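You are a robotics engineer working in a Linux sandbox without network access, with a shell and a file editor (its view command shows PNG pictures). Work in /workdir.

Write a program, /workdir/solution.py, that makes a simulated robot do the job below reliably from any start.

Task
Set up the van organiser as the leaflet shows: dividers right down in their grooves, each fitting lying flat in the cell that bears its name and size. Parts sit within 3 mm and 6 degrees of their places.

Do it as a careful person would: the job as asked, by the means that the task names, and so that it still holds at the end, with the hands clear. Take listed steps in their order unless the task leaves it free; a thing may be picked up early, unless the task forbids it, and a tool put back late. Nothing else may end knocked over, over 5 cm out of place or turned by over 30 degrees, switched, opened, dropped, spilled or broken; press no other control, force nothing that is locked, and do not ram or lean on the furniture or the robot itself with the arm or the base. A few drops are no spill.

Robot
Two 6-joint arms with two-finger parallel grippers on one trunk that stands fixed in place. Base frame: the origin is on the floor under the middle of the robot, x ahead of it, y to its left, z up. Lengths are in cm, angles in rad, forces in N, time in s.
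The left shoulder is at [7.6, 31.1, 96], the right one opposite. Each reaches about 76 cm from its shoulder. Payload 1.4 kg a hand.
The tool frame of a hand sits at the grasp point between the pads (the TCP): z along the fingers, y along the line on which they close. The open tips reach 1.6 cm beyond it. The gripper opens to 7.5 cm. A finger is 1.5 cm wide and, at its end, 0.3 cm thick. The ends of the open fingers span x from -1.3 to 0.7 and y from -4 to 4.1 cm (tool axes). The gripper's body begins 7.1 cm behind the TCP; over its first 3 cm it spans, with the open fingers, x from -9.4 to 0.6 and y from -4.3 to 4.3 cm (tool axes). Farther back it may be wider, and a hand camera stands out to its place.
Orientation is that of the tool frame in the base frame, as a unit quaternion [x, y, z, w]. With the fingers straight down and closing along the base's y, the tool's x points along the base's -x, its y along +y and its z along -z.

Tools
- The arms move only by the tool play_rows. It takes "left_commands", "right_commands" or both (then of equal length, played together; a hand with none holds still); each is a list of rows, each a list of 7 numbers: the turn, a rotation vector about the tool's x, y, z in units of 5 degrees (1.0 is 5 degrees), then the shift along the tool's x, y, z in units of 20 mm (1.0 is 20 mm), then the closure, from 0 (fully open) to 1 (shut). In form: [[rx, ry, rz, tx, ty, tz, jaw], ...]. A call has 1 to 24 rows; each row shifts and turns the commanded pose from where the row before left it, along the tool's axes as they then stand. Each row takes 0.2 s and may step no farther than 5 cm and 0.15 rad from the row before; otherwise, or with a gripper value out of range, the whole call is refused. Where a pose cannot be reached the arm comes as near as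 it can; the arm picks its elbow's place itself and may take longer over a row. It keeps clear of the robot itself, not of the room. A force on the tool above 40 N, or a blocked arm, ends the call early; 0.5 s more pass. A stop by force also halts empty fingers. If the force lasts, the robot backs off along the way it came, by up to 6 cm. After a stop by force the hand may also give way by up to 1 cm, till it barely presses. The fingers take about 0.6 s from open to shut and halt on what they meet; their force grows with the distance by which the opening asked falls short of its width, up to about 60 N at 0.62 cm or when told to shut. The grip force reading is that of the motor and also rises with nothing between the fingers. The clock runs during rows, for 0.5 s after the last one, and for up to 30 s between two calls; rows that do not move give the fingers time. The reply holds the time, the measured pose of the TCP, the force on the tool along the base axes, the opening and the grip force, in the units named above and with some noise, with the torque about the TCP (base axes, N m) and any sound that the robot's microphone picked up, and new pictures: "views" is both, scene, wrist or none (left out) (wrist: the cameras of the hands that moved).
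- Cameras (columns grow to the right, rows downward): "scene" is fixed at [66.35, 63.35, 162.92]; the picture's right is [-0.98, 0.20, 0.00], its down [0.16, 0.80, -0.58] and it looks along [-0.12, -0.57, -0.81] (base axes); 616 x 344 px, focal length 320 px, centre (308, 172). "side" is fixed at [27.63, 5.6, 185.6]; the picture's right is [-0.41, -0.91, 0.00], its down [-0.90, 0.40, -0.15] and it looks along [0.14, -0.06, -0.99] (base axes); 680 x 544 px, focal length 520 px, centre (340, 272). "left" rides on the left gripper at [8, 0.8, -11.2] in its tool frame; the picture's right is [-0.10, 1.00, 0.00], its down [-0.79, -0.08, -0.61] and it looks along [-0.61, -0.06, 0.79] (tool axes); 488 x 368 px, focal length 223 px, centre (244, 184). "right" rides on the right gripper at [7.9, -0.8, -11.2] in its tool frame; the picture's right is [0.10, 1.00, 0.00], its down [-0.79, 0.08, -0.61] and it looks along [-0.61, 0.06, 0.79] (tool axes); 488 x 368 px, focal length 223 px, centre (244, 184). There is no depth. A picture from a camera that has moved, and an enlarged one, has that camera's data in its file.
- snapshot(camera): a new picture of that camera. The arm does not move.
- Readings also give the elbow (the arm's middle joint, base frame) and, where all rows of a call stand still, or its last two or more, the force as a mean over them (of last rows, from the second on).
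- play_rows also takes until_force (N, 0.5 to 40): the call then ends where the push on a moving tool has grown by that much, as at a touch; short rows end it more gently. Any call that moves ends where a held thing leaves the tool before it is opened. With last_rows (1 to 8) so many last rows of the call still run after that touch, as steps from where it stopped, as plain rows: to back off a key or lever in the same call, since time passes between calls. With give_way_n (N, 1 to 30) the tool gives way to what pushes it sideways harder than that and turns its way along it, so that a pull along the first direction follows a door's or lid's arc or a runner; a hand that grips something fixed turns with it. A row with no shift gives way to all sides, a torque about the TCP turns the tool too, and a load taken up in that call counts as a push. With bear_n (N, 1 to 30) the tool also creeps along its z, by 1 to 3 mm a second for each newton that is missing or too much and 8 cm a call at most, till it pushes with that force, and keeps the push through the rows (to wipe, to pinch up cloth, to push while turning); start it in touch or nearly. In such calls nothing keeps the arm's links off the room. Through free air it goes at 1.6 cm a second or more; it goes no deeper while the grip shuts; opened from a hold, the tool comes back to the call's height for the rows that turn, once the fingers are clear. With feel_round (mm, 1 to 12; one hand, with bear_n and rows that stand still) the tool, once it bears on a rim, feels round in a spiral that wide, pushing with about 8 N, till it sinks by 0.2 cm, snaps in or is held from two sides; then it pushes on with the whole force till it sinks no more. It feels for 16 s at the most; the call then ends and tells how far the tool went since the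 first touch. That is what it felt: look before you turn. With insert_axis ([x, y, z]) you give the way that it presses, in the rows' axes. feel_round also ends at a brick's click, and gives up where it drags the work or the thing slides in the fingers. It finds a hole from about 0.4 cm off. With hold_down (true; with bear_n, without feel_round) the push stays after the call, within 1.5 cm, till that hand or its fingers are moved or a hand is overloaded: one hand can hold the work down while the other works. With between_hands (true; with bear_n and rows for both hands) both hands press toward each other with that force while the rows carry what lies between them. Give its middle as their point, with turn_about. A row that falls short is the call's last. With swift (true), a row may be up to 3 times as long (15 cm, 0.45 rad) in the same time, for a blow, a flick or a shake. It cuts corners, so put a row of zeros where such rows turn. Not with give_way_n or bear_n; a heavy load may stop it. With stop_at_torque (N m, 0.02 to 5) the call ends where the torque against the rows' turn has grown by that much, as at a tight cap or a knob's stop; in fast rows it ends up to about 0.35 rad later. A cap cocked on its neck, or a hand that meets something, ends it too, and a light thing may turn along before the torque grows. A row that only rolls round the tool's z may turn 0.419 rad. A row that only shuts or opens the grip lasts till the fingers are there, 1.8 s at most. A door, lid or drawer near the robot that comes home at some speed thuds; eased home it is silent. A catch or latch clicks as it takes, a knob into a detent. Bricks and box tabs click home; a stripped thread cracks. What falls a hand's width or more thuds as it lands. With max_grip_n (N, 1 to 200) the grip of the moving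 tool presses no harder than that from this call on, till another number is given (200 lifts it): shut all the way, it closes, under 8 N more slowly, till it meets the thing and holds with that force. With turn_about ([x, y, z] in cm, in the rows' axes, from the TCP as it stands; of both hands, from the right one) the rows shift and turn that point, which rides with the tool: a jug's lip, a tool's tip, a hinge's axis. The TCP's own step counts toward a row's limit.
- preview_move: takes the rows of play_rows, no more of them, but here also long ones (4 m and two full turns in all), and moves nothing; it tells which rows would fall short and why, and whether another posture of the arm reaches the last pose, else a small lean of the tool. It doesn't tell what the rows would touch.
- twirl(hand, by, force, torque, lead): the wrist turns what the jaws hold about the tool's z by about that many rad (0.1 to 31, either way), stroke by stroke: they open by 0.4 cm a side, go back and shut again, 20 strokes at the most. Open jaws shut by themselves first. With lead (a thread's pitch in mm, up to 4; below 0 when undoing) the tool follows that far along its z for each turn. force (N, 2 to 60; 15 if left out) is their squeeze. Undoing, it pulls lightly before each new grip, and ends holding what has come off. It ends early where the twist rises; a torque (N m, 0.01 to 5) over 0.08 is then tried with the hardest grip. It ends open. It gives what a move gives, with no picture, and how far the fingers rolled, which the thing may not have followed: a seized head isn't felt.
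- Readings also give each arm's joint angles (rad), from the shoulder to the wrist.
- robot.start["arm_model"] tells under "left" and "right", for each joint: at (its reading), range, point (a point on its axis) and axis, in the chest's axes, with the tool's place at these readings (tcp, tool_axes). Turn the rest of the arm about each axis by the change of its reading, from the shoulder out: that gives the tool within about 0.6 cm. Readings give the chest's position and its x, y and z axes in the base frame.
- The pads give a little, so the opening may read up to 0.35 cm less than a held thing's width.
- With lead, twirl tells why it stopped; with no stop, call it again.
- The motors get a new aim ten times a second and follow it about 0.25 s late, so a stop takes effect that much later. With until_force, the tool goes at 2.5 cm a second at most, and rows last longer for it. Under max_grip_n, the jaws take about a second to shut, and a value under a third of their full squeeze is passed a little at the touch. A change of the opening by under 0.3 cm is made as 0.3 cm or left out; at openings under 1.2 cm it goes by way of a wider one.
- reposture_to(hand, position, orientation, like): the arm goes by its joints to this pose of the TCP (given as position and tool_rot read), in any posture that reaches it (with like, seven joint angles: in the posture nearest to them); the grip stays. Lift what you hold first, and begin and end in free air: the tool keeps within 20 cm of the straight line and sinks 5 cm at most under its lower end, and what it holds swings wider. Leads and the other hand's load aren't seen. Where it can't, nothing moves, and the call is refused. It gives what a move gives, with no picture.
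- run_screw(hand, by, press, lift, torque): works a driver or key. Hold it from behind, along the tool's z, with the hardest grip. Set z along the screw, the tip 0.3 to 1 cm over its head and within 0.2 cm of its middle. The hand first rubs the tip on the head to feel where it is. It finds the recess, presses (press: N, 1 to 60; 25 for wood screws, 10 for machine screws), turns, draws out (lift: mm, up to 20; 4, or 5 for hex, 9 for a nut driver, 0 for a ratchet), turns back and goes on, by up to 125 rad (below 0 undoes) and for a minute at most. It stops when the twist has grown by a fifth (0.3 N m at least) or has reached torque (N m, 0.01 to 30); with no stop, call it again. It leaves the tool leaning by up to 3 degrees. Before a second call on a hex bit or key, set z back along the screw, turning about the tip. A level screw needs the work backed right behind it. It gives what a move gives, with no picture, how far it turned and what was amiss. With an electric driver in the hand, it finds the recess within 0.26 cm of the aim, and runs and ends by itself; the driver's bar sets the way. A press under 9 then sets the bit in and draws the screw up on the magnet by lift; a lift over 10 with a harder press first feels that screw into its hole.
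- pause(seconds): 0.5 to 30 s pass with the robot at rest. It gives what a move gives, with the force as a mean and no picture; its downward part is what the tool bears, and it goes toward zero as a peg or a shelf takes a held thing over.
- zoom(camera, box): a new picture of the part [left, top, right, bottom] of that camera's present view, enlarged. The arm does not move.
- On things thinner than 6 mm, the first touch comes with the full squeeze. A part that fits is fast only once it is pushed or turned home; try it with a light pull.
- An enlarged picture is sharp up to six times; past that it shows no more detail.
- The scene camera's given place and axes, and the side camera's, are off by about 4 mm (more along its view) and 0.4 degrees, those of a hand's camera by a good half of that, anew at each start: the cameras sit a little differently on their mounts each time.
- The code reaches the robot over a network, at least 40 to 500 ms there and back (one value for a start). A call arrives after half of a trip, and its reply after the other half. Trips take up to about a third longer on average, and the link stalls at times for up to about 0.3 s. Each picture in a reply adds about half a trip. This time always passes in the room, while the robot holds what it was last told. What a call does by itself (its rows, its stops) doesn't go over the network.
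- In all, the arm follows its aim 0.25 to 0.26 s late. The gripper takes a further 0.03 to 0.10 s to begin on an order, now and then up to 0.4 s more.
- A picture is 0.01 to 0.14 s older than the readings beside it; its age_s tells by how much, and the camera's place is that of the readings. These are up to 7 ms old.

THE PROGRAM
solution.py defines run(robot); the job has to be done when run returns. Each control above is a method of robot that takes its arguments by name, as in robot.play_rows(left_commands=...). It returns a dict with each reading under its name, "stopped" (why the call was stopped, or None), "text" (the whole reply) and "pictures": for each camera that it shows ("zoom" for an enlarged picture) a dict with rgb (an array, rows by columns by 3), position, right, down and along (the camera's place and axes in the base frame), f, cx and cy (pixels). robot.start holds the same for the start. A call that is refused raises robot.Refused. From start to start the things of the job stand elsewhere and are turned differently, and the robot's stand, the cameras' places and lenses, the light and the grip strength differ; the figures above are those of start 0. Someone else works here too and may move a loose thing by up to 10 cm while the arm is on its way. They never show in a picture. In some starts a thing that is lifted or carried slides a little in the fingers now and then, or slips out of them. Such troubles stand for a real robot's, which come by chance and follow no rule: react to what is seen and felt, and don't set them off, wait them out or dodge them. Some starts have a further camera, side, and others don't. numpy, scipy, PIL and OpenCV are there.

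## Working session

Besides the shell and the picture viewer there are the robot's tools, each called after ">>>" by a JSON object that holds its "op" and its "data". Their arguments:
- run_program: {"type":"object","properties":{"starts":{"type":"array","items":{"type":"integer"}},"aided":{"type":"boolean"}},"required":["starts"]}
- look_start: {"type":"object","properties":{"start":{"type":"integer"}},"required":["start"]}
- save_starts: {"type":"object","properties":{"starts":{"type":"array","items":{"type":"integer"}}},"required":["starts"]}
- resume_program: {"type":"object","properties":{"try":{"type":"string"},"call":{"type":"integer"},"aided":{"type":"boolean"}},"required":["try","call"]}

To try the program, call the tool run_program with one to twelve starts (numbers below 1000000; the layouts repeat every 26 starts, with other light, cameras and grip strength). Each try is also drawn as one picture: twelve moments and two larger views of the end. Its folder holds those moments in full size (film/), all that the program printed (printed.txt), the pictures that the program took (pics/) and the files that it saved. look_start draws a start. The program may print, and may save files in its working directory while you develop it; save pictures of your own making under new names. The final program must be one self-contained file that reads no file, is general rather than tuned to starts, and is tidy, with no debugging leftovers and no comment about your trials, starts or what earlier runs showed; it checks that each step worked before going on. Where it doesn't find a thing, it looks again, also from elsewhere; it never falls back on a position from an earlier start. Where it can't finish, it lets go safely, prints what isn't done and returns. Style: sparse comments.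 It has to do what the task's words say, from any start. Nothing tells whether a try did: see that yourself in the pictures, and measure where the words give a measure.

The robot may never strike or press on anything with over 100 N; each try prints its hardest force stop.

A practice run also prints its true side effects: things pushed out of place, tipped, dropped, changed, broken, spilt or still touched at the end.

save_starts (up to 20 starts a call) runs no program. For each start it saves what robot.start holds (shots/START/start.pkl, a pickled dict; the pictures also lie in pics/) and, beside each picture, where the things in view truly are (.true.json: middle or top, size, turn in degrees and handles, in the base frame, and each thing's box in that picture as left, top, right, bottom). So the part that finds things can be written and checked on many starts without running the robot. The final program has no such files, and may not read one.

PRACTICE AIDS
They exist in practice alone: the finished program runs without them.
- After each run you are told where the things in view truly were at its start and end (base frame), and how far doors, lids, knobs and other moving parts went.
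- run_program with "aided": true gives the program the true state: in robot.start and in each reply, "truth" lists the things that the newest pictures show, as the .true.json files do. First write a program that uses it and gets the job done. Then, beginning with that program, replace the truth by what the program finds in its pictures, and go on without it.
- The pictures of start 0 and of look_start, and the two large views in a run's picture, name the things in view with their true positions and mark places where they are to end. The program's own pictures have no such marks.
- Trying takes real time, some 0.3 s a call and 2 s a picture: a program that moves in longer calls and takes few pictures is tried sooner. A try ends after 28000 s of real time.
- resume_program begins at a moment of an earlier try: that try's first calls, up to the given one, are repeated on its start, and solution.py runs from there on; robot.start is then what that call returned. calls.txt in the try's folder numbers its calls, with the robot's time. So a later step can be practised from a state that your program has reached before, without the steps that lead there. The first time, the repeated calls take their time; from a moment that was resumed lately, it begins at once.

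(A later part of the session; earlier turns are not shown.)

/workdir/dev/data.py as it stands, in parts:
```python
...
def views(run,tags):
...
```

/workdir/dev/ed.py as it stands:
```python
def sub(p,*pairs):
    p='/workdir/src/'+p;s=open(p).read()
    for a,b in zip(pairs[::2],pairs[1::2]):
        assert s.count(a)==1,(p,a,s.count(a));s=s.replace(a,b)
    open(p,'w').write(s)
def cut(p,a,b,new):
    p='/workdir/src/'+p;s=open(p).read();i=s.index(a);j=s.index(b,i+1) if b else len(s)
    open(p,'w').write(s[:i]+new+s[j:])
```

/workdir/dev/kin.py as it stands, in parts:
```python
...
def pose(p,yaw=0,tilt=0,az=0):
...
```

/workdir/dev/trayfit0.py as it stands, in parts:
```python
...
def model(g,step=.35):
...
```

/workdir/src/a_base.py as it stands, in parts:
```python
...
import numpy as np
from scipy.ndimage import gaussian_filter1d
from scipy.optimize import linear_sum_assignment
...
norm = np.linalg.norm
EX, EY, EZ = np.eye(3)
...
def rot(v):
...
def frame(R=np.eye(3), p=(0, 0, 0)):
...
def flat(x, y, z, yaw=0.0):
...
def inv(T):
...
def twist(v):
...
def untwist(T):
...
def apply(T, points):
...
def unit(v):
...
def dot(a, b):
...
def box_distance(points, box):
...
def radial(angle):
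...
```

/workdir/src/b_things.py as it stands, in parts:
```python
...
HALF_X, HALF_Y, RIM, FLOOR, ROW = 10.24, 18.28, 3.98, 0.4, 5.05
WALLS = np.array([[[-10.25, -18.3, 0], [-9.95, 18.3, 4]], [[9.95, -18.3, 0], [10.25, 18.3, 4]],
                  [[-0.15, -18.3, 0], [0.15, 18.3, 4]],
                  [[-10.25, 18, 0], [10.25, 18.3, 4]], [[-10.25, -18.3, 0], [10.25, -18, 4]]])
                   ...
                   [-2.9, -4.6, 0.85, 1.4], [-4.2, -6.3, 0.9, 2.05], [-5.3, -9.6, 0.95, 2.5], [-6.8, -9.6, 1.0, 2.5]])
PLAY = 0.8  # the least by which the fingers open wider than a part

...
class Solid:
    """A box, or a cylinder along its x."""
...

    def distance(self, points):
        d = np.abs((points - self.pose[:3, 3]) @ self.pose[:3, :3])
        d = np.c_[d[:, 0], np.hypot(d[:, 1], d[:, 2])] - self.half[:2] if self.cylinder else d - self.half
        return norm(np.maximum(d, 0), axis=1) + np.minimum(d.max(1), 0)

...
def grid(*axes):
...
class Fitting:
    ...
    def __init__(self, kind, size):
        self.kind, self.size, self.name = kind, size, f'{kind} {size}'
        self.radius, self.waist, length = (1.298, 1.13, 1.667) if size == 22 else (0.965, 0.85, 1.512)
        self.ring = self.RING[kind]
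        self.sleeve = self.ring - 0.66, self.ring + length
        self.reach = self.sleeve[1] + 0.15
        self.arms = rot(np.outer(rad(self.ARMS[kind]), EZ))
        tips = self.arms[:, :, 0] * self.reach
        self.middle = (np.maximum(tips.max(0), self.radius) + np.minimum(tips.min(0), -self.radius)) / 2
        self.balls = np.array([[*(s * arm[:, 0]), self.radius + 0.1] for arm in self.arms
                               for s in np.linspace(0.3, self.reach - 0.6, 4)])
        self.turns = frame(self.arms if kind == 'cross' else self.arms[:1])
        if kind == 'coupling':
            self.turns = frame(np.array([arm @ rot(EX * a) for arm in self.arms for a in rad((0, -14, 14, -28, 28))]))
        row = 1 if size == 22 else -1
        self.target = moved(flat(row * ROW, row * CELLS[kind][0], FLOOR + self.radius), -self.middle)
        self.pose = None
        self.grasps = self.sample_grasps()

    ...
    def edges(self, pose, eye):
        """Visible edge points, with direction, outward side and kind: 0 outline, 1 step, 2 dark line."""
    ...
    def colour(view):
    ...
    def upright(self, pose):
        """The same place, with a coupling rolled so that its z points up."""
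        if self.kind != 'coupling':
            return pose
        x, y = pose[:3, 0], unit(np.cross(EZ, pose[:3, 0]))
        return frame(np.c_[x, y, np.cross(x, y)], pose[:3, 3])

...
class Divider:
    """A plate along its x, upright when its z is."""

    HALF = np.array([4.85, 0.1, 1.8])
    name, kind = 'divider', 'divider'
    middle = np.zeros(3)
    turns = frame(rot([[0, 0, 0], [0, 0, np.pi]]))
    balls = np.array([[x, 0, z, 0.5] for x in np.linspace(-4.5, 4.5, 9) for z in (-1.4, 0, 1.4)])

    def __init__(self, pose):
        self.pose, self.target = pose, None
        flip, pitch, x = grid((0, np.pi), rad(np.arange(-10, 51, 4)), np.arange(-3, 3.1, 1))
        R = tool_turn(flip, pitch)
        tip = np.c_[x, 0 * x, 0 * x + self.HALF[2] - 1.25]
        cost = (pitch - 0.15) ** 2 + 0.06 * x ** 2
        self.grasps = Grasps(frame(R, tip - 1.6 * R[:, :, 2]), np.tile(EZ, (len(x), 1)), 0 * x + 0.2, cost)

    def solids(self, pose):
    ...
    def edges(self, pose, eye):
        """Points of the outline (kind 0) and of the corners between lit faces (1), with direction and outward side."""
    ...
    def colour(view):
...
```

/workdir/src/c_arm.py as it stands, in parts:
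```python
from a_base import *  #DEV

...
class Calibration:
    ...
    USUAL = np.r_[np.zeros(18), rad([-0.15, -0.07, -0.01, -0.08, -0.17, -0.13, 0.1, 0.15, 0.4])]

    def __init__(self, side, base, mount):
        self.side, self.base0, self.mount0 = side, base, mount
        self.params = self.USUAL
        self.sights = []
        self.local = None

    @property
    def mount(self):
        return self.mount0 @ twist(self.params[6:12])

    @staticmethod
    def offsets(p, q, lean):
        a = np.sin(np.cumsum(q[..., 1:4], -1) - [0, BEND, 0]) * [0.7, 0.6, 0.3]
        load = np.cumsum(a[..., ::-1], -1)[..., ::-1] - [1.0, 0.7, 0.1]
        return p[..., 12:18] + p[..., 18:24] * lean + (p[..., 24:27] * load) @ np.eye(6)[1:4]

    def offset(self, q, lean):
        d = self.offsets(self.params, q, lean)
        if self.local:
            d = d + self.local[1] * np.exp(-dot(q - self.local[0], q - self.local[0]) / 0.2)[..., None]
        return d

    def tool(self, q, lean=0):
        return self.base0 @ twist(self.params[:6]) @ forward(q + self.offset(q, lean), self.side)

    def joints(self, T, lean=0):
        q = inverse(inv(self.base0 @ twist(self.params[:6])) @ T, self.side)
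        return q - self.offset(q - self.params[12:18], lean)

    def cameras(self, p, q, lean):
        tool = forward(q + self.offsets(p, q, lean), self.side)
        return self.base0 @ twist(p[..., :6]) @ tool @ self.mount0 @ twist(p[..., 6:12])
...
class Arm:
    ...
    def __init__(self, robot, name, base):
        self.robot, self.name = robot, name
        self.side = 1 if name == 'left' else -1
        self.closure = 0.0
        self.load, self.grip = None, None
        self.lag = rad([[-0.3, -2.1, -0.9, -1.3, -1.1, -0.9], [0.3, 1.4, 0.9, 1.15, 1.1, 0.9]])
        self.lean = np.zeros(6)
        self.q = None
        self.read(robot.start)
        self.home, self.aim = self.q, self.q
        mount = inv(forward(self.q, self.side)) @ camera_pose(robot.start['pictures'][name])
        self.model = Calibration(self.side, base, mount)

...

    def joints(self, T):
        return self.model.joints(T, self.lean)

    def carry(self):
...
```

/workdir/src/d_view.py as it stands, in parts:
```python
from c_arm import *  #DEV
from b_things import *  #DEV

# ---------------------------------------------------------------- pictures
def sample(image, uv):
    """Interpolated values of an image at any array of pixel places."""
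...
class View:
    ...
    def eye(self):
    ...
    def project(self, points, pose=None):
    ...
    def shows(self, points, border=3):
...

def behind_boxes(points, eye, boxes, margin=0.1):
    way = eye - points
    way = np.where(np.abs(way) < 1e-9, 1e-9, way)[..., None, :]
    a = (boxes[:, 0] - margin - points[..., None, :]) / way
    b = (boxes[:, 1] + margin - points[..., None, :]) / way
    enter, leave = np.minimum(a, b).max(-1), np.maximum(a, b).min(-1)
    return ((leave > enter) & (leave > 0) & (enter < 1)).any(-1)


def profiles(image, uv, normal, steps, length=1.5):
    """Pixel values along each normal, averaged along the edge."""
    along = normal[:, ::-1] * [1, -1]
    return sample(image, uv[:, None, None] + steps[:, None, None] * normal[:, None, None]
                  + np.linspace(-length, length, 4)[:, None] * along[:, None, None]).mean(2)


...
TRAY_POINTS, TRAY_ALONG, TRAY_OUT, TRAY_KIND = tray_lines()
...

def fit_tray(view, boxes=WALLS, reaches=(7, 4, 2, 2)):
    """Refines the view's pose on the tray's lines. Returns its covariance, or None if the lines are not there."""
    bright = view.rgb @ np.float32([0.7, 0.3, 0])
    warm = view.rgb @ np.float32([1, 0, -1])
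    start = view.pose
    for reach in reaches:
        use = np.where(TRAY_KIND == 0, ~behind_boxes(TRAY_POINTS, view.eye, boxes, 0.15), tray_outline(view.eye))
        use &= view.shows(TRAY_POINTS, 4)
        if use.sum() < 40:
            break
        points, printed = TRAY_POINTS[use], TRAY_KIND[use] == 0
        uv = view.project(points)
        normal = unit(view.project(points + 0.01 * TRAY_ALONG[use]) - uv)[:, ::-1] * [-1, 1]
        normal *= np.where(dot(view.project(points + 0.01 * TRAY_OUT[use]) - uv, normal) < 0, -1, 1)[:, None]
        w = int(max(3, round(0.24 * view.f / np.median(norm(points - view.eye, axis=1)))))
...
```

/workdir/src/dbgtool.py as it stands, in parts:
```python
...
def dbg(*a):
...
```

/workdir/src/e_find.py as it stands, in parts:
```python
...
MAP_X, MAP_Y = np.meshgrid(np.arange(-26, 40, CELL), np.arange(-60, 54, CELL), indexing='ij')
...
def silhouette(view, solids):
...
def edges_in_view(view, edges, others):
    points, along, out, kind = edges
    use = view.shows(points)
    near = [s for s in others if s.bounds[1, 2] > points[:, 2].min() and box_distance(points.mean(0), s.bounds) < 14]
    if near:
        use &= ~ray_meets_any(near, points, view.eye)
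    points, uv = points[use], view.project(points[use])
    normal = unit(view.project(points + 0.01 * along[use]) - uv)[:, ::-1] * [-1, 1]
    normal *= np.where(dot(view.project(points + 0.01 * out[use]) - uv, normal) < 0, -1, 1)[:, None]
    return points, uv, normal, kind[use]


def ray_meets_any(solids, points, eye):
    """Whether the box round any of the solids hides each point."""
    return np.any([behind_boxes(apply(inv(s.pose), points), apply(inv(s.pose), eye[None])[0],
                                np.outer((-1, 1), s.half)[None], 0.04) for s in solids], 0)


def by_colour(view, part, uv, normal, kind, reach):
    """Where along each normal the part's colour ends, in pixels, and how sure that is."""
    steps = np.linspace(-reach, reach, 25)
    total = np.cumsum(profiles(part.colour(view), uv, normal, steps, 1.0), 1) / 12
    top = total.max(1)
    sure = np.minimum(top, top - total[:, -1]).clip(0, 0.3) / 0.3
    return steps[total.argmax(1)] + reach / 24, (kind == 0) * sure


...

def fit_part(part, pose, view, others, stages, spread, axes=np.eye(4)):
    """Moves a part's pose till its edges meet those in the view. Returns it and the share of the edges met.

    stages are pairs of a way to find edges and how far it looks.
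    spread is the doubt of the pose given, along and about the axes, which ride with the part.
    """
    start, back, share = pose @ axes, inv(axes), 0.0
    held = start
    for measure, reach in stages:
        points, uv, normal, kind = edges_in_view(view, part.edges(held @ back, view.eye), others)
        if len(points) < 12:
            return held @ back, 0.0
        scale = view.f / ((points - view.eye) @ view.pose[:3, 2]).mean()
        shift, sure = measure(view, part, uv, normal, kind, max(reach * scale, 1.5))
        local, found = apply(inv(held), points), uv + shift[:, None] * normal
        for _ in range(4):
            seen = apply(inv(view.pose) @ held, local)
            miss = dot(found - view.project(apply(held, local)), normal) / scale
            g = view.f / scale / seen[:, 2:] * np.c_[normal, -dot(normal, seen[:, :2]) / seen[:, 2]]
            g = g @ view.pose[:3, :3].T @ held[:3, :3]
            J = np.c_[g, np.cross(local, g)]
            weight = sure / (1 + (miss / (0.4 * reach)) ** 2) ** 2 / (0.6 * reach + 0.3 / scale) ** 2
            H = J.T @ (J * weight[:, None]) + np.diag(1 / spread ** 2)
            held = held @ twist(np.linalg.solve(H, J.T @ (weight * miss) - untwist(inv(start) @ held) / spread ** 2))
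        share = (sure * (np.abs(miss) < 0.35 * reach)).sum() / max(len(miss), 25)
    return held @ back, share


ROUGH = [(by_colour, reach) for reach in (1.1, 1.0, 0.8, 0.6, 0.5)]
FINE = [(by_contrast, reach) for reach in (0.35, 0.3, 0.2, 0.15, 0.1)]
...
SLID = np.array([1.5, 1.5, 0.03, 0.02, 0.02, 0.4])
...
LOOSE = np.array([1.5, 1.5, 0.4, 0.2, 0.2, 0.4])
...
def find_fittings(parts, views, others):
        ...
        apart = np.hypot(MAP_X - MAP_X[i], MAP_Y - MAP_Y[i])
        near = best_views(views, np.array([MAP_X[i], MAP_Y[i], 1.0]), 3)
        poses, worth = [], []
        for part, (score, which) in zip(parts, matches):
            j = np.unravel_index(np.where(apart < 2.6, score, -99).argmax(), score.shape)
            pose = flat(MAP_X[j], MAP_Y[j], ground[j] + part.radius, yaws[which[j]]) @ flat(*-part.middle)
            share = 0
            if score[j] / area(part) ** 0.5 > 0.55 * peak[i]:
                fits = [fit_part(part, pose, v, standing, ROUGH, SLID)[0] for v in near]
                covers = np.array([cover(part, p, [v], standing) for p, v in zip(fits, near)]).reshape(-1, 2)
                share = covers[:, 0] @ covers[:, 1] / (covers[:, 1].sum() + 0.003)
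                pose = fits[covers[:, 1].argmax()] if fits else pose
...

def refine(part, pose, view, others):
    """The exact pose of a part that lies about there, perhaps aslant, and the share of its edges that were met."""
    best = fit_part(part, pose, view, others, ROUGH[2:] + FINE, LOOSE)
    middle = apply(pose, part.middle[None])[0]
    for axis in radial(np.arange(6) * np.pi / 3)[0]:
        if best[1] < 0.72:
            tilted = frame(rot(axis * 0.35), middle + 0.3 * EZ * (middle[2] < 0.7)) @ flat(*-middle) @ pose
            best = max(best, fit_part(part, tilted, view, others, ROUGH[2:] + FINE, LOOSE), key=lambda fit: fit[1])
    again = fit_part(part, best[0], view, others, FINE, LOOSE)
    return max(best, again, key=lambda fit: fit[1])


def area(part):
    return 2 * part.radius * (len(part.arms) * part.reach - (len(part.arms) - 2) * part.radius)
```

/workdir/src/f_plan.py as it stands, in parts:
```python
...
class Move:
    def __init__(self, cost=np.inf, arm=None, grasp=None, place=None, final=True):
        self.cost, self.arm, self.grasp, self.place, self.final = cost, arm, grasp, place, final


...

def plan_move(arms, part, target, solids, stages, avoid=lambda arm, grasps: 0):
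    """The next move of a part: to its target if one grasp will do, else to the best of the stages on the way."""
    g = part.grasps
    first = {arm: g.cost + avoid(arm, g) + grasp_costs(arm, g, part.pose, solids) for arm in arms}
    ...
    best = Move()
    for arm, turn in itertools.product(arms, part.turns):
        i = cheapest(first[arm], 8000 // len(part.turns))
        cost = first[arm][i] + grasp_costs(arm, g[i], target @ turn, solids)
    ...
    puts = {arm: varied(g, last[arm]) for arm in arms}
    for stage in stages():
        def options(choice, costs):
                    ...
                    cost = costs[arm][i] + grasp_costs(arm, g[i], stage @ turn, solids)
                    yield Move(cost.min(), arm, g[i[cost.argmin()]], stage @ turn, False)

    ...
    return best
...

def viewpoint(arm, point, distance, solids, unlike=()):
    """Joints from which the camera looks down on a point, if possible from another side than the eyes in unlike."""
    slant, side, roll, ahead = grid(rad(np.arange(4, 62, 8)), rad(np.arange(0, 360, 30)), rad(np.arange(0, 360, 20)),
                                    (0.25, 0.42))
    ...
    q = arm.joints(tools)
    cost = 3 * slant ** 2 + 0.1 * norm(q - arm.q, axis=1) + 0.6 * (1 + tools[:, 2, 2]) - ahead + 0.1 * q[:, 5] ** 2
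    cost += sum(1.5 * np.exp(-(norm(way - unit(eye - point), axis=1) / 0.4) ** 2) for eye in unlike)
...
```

```bash
cd /workdir/dev; cp -r ../src /tmp/src_ctx3; python3 - <<'E'
from ed import *
sub('c_arm.py','from a_base import *  #DEV','from b_things import *  #DEV',
'''    def joints(self, T):
        return self.model.joints(T, self.lean)
''','''    @property
    def holding(self):
        return self.load is not None and self.width > 0.5 * self.held_width

    def solids(self):
        """The hand and the forearm."""
        tool, half = self.tool, self.width / 2
        boxes = [[[x0, -half - y, z0], [x1, half + y, z1]] for x0, x1, y, z0, z1 in HAND_BOXES]
        wrist = apply(tool, np.array([[-4.4, 0, -16.6]]))[0]
        elbow = apply(self.model.base0, np.array([self.reply[self.name + '_elbow']]))[0]
        x = unit(elbow - wrist)
        y = unit(np.cross(EZ, x))
        forearm = Solid(frame(np.c_[x, y, np.cross(x, y)], (wrist + elbow) / 2), (norm(elbow - wrist) / 2, 6, 6), True)
        return [forearm] + [Solid.upright(box).placed(tool) for box in (*boxes, *BODY_BOXES)]

    def joints(self, T):
        return self.model.joints(T, self.lean)
''',
"self.load, self.grip = None, None","self.load, self.grip, self.held_width = None, None, 0.0")
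sub('b_things.py','''PLAY = 0.8 ''','''HAND_BOXES = [(-2.1, 0.75, 0.55, -0.3, 1.6), (-4.6, 0.85, 1.4, -2.9, -0.3), (-9.6, 1.0, 2.5, -7, -2.9)]
BODY_BOXES = [[[-9.8, -4.8, -25], [1, 4.8, -6.6]], [[1, -2.2, -13.4], [9.6, 2.2, -10]]]
PLAY = 0.8 ''',
'''    def distance(self, points):
''','''    def placed(self, T):
        return Solid(T @ self.pose, self.half, self.cylinder)

    def distance(self, points):
''',
'''        """The same place, with a coupling rolled so that its z points up."""
        if self.kind != 'coupling':
            return pose
''','''        """The same place, by the fitting's symmetry with its z pointing up."""
        if self.kind != 'coupling':
            axis = unit(np.array([1.0, -(self.kind == 'elbow'), 0]))
            return pose @ frame(rot(axis * np.pi * (pose[2, 2] < 0)))
''',
'''    @staticmethod
    def upright(pose):
        return pose
''','''    @staticmethod
    def upright(pose):
        return pose @ frame(rot(EX * np.pi * (pose[2, 2] < 0)))
''',
'''        self.turns = frame(self.arms if''','''        self.points = np.array([arm @ (s, y * self.waist, z * self.waist) for arm in self.arms
                                for s in np.linspace(0.6, self.reach - 0.2, 5) for y, z in ((1, 0), (0, 1), (-1, 0), (0, -1))])
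        self.turns = frame(self.arms if''',
'''for z in (-1.4, 0, 1.4)])
''','''for z in (-1.4, 0, 1.4)])
    points = grid(np.linspace(-4.65, 4.65, 10), [0], np.linspace(-1.6, 1.6, 4)).T
''',
'''    def __init__(self, pose):
        self.pose, self.target = pose, None
''','''    def __init__(self, target):
        self.pose, self.target = None, target
''')
cut('d_view.py','def behind_boxes','def profiles','''def hidden_by(solids, points, eye, margin=0.04):
    """Whether the box round any of the solids hides each point."""
    if not solids:
        return np.zeros(len(points), bool)
    back, half = inv(np.array([s.pose for s in solids])), np.array([s.half for s in solids])[:, None] + margin
    start = apply(back, points)
    way = apply(back, eye[None]) - start
    way = np.where(np.abs(way) < 1e-9, 1e-9, way)
    a, b = (-half - start) / way, (half - start) / way
    enter, leave = np.minimum(a, b).max(-1), np.maximum(a, b).min(-1)
    return ((leave > enter) & (leave > 0) & (enter < 1)).any(0)


''')
sub('d_view.py','def fit_tray(view, boxes=WALLS, reaches=(7, 4, 2, 2)):','def fit_tray(view, solids, reaches=(7, 4, 2, 2)):',
'''~behind_boxes(TRAY_POINTS, view.eye, boxes, 0.15)''','''~hidden_by(solids, TRAY_POINTS, view.eye, 0.15)''',
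'from b_things import *  #DEV\n','')
cut('e_find.py','def ray_meets_any','def by_colour','')
sub('e_find.py','''    if near:
        use &= ~ray_meets_any(near, points, view.eye)
''','''    use &= ~hidden_by(near, points, view.eye)
''',
"fits = [fit_part(part, pose, v, standing, ROUGH, SLID)[0] for v in near]","fits = [fit_part(part, pose, [v], standing, ROUGH, SLID)[0] for v in near]")
cut('e_find.py','def fit_part','ROUGH = ','''def fit_part(part, pose, views, others, stages, spread, axes=np.eye(4)):
    """Moves a part's pose till its edges meet those in the views. Returns it and the share of the edges met.

    stages are pairs of a way to find edges and how far it looks.
    spread is the doubt of the pose given, along and about the axes, which ride with the part.
    """
    def misfit(view, local, found, normal, sure, scale):
        seen = apply(inv(view.pose) @ held, local)
        g = view.f / scale / seen[:, 2:] * np.c_[normal, -dot(normal, seen[:, :2]) / seen[:, 2]]
        g = g @ view.pose[:3, :3].T @ held[:3, :3]
        miss = dot(found - view.project(apply(held, local)), normal) / scale
        return np.c_[g, np.cross(local, g)], miss, sure, 0 * miss + 0.3 / scale

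    start, back, share = pose @ axes, inv(axes), 0.0
    held = start
    for measure, reach in stages:
        sights = []
        for view in views:
            points, uv, normal, kind = edges_in_view(view, part.edges(held @ back, view.eye), others)
            if len(points) >= 12:
                scale = view.f / ((points - view.eye) @ view.pose[:3, 2]).mean()
                shift, sure = measure(view, part, uv, normal, kind, max(reach * scale, 1.5))
                sights.append((view, apply(inv(held), points), uv + shift[:, None] * normal, normal, sure, scale))
        if not sights:
            return held @ back, 0.0
        for _ in range(4):
            J, miss, sure, blur = map(np.concatenate, zip(*[misfit(*sight) for sight in sights]))
            weight = sure / (1 + (miss / (0.4 * reach)) ** 2) ** 2 / (0.6 * reach + blur) ** 2
            H = J.T @ (J * weight[:, None]) + np.diag(1 / spread ** 2)
            held = held @ twist(np.linalg.solve(H, J.T @ (weight * miss) - untwist(inv(start) @ held) / spread ** 2))
        share = (sure * (np.abs(miss) < 0.35 * reach)).sum() / max(len(miss), 25)
    return held @ back, share


def best_fit(fits):
    return max(fits, key=lambda fit: fit[1])


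''')
cut('e_find.py','def refine','def area','''def refine(part, pose, view, others):
    """The exact pose of a fitting that lies about there, perhaps aslant, and the share of its edges that were met."""
    best = fit_part(part, pose, [view], others, ROUGH[2:] + FINE, LOOSE)
    middle = apply(pose, part.middle[None])[0]
    for axis in radial(np.arange(6) * np.pi / 3)[0]:
        if best[1] < 0.72:
            tilted = frame(rot(axis * 0.35), middle + 0.3 * EZ * (middle[2] < 0.7)) @ flat(*-middle) @ pose
            best = best_fit([best, fit_part(part, tilted, [view], others, ROUGH[2:] + FINE, LOOSE)])
    return best_fit([best, fit_part(part, best[0], [view], others, FINE, LOOSE)])


def find_stray(part, views, alike, others, rng):
    """The pose of a part that may lie anyhow, or None. alike are the solids that might be taken for it."""
    def evidence(points):
        shown = np.array([view.shows(points) for view in views])
        values = np.array([sample(image, view.project(points)) for view, image in zip(views, images)])
        return np.float32((shown * values).sum(0) / (shown.sum(0) + 1))

    def score(poses):
        cells = np.round((apply(poses, part.points - part.middle) - corner) / 0.25).astype(int)
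        return volume[tuple(np.clip(cells, 0, np.array(volume.shape) - 1).T)].mean(0)

    images = []
    for view in views:
        thin = np.ones((int(0.4 * view.f / view.eye[2]) + 1,) * 2)
        image = cv2.morphologyEx(part.colour(view), cv2.MORPH_OPEN, thin) if part.kind != 'divider' else part.colour(view)
        image = np.maximum(image, 0.7 * silhouette(view, [s for s in others if s.bounds[1, 2] > FLOOR + 0.05]) - 1)
        images.append(np.where(cv2.dilate(silhouette(view, alike), thin) > 0, np.minimum(image, 0), image))
    x, y, z = np.meshgrid(MAP_X[::2, 0], MAP_Y[0, ::2], np.arange(-1, 7.1, 0.6), indexing='ij')
    rough = gaussian_filter(evidence(np.stack([x, y, z], -1)).clip(0) ** 2, (3, 3, 1.5), mode='constant')
    best = 0.25, None
    for _ in range(4):
        i = np.unravel_index(rough.argmax(), rough.shape)
        peak = np.array([x[i], y[i], z[i]])
        rough[np.hypot(x - x[i], y - y[i]) < 5] = 0
        corner = np.r_[peak[:2] - 8, -1.75]
        cells = corner + np.moveaxis(np.indices((65, 65, 52)), 0, -1) * 0.25
        near = [s for s in others if box_distance(peak, s.bounds) < 9]
        inside = np.min([s.distance(cells.reshape(-1, 3)) for s in near], 0).reshape(cells.shape[:3]) < -0.15
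        volume = gaussian_filter(np.where(inside, -1, evidence(cells)), 0.6)
        poses = frame(Rotation.from_quat(rng.normal(size=(20000, 4))).as_matrix(), peak + rng.normal(0, 1.2, (20000, 3)))
        poses = poses[np.argsort(-score(poses))[:240]]
        for size in np.geomspace(0.7, 0.08, 14):
            steps = twist(rng.normal(0, size, (16, len(poses), 6)) * [1, 1, 1, 0.3, 0.3, 0.3] * (np.arange(16) > 0)[:, None, None])
            scores = score((poses @ steps).reshape(-1, 4, 4)).reshape(16, -1)
            poses = (poses @ steps[scores.argmax(0), np.arange(len(poses))])[np.argsort(-scores.max(0))[:int(0.8 * len(poses))]]
        dbg('    stray', part.name, peak, scores.max(), poses[0, :3, 3])  #DBG
        if scores.max() > best[0]:
            best = scores.max(), part.upright(poses[0] @ flat(*-part.middle))
    return best[1]


''')
sub('a_base.py','import gaussian_filter1d','import gaussian_filter, gaussian_filter1d')
sub('f_plan.py','''def viewpoint(arm, point, distance, solids, unlike=()):
    """Joints from which the camera looks down on a point, if possible from another side than the eyes in unlike."""
''','''def viewpoint(arm, point, distance, solids, unlike=(), side_wanted=EZ):
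    """Joints from which the camera looks at a point, if possible from another side than the eyes in unlike."""
''',
"cost = 3 * slant ** 2 + 0.1 * norm(q - arm.q, axis=1) + 0.6 * (1 + tools[:, 2, 2]) - ahead + 0.1 * q[:, 5] ** 2",
"cost = 6 * (1 - way @ side_wanted) + 0.1 * norm(q - arm.q, axis=1) + 0.6 * (1 + tools[:, 2, 2]) - ahead + 0.1 * q[:, 5] ** 2",
'''def plan_move(arms, part, target, solids, stages, avoid=lambda arm, grasps: 0):
    """The next move of a part: to its target if one grasp will do, else to the best of the stages on the way."""
''','''def plan_move(arms, part, target, solids, stages, direct, avoid):
    """The next move of a part: to its target if one grasp will do, else to the best of the stages on the way."""
''',
"    for arm, turn in itertools.product(arms, part.turns):\n        i = cheapest","    for arm, turn in itertools.product(arms * direct, part.turns):\n        i = cheapest",
"for stage in stages():","for stage in stages:",
"Move(cost.min(), arm, g[i[cost.argmin()]], stage @ turn, False)","Move(cost.min(), arm, g[i[cost.argmin()]], stage @ turn)",
'''    def __init__(self, cost=np.inf, arm=None, grasp=None, place=None, final=True):
        self.cost, self.arm, self.grasp, self.place, self.final = cost, arm, grasp, place, final
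''','''    def __init__(self, cost=np.inf, arm=None, grasp=None, place=None):
        self.cost, self.arm, self.grasp, self.place = cost, arm, grasp, place
''')
E
grep -n "tray_xy\|def " ../dev/t2.py | head; cat ../runs/014_start9/printed.txt | head -5; sed -n 1,12p ../runs/014_start9/calls.txt | cut -c1-220
```

```text
5:from common import load,tray_xy,truth
6:def from_truth(f,t,o):
18:    r=R();r.start=load(st);o=tray_xy(st);arms=[Arm(r,h,inv(flat(*o))) for h in('left','right')];out=[];t0=time.time()
1 5.2 s play_rows
2 10.6 s play_rows
3 12.2 s play_rows
4 13.0 s play_rows
5 15.9 s play_rows
6 16.7 s play_rows
7 20.2 s play_rows
8 21.0 s play_rows
9 26.5 s play_rows
10 27.2 s play_rows
11 28.0 s play_rows
12 33.5 s play_rows
```

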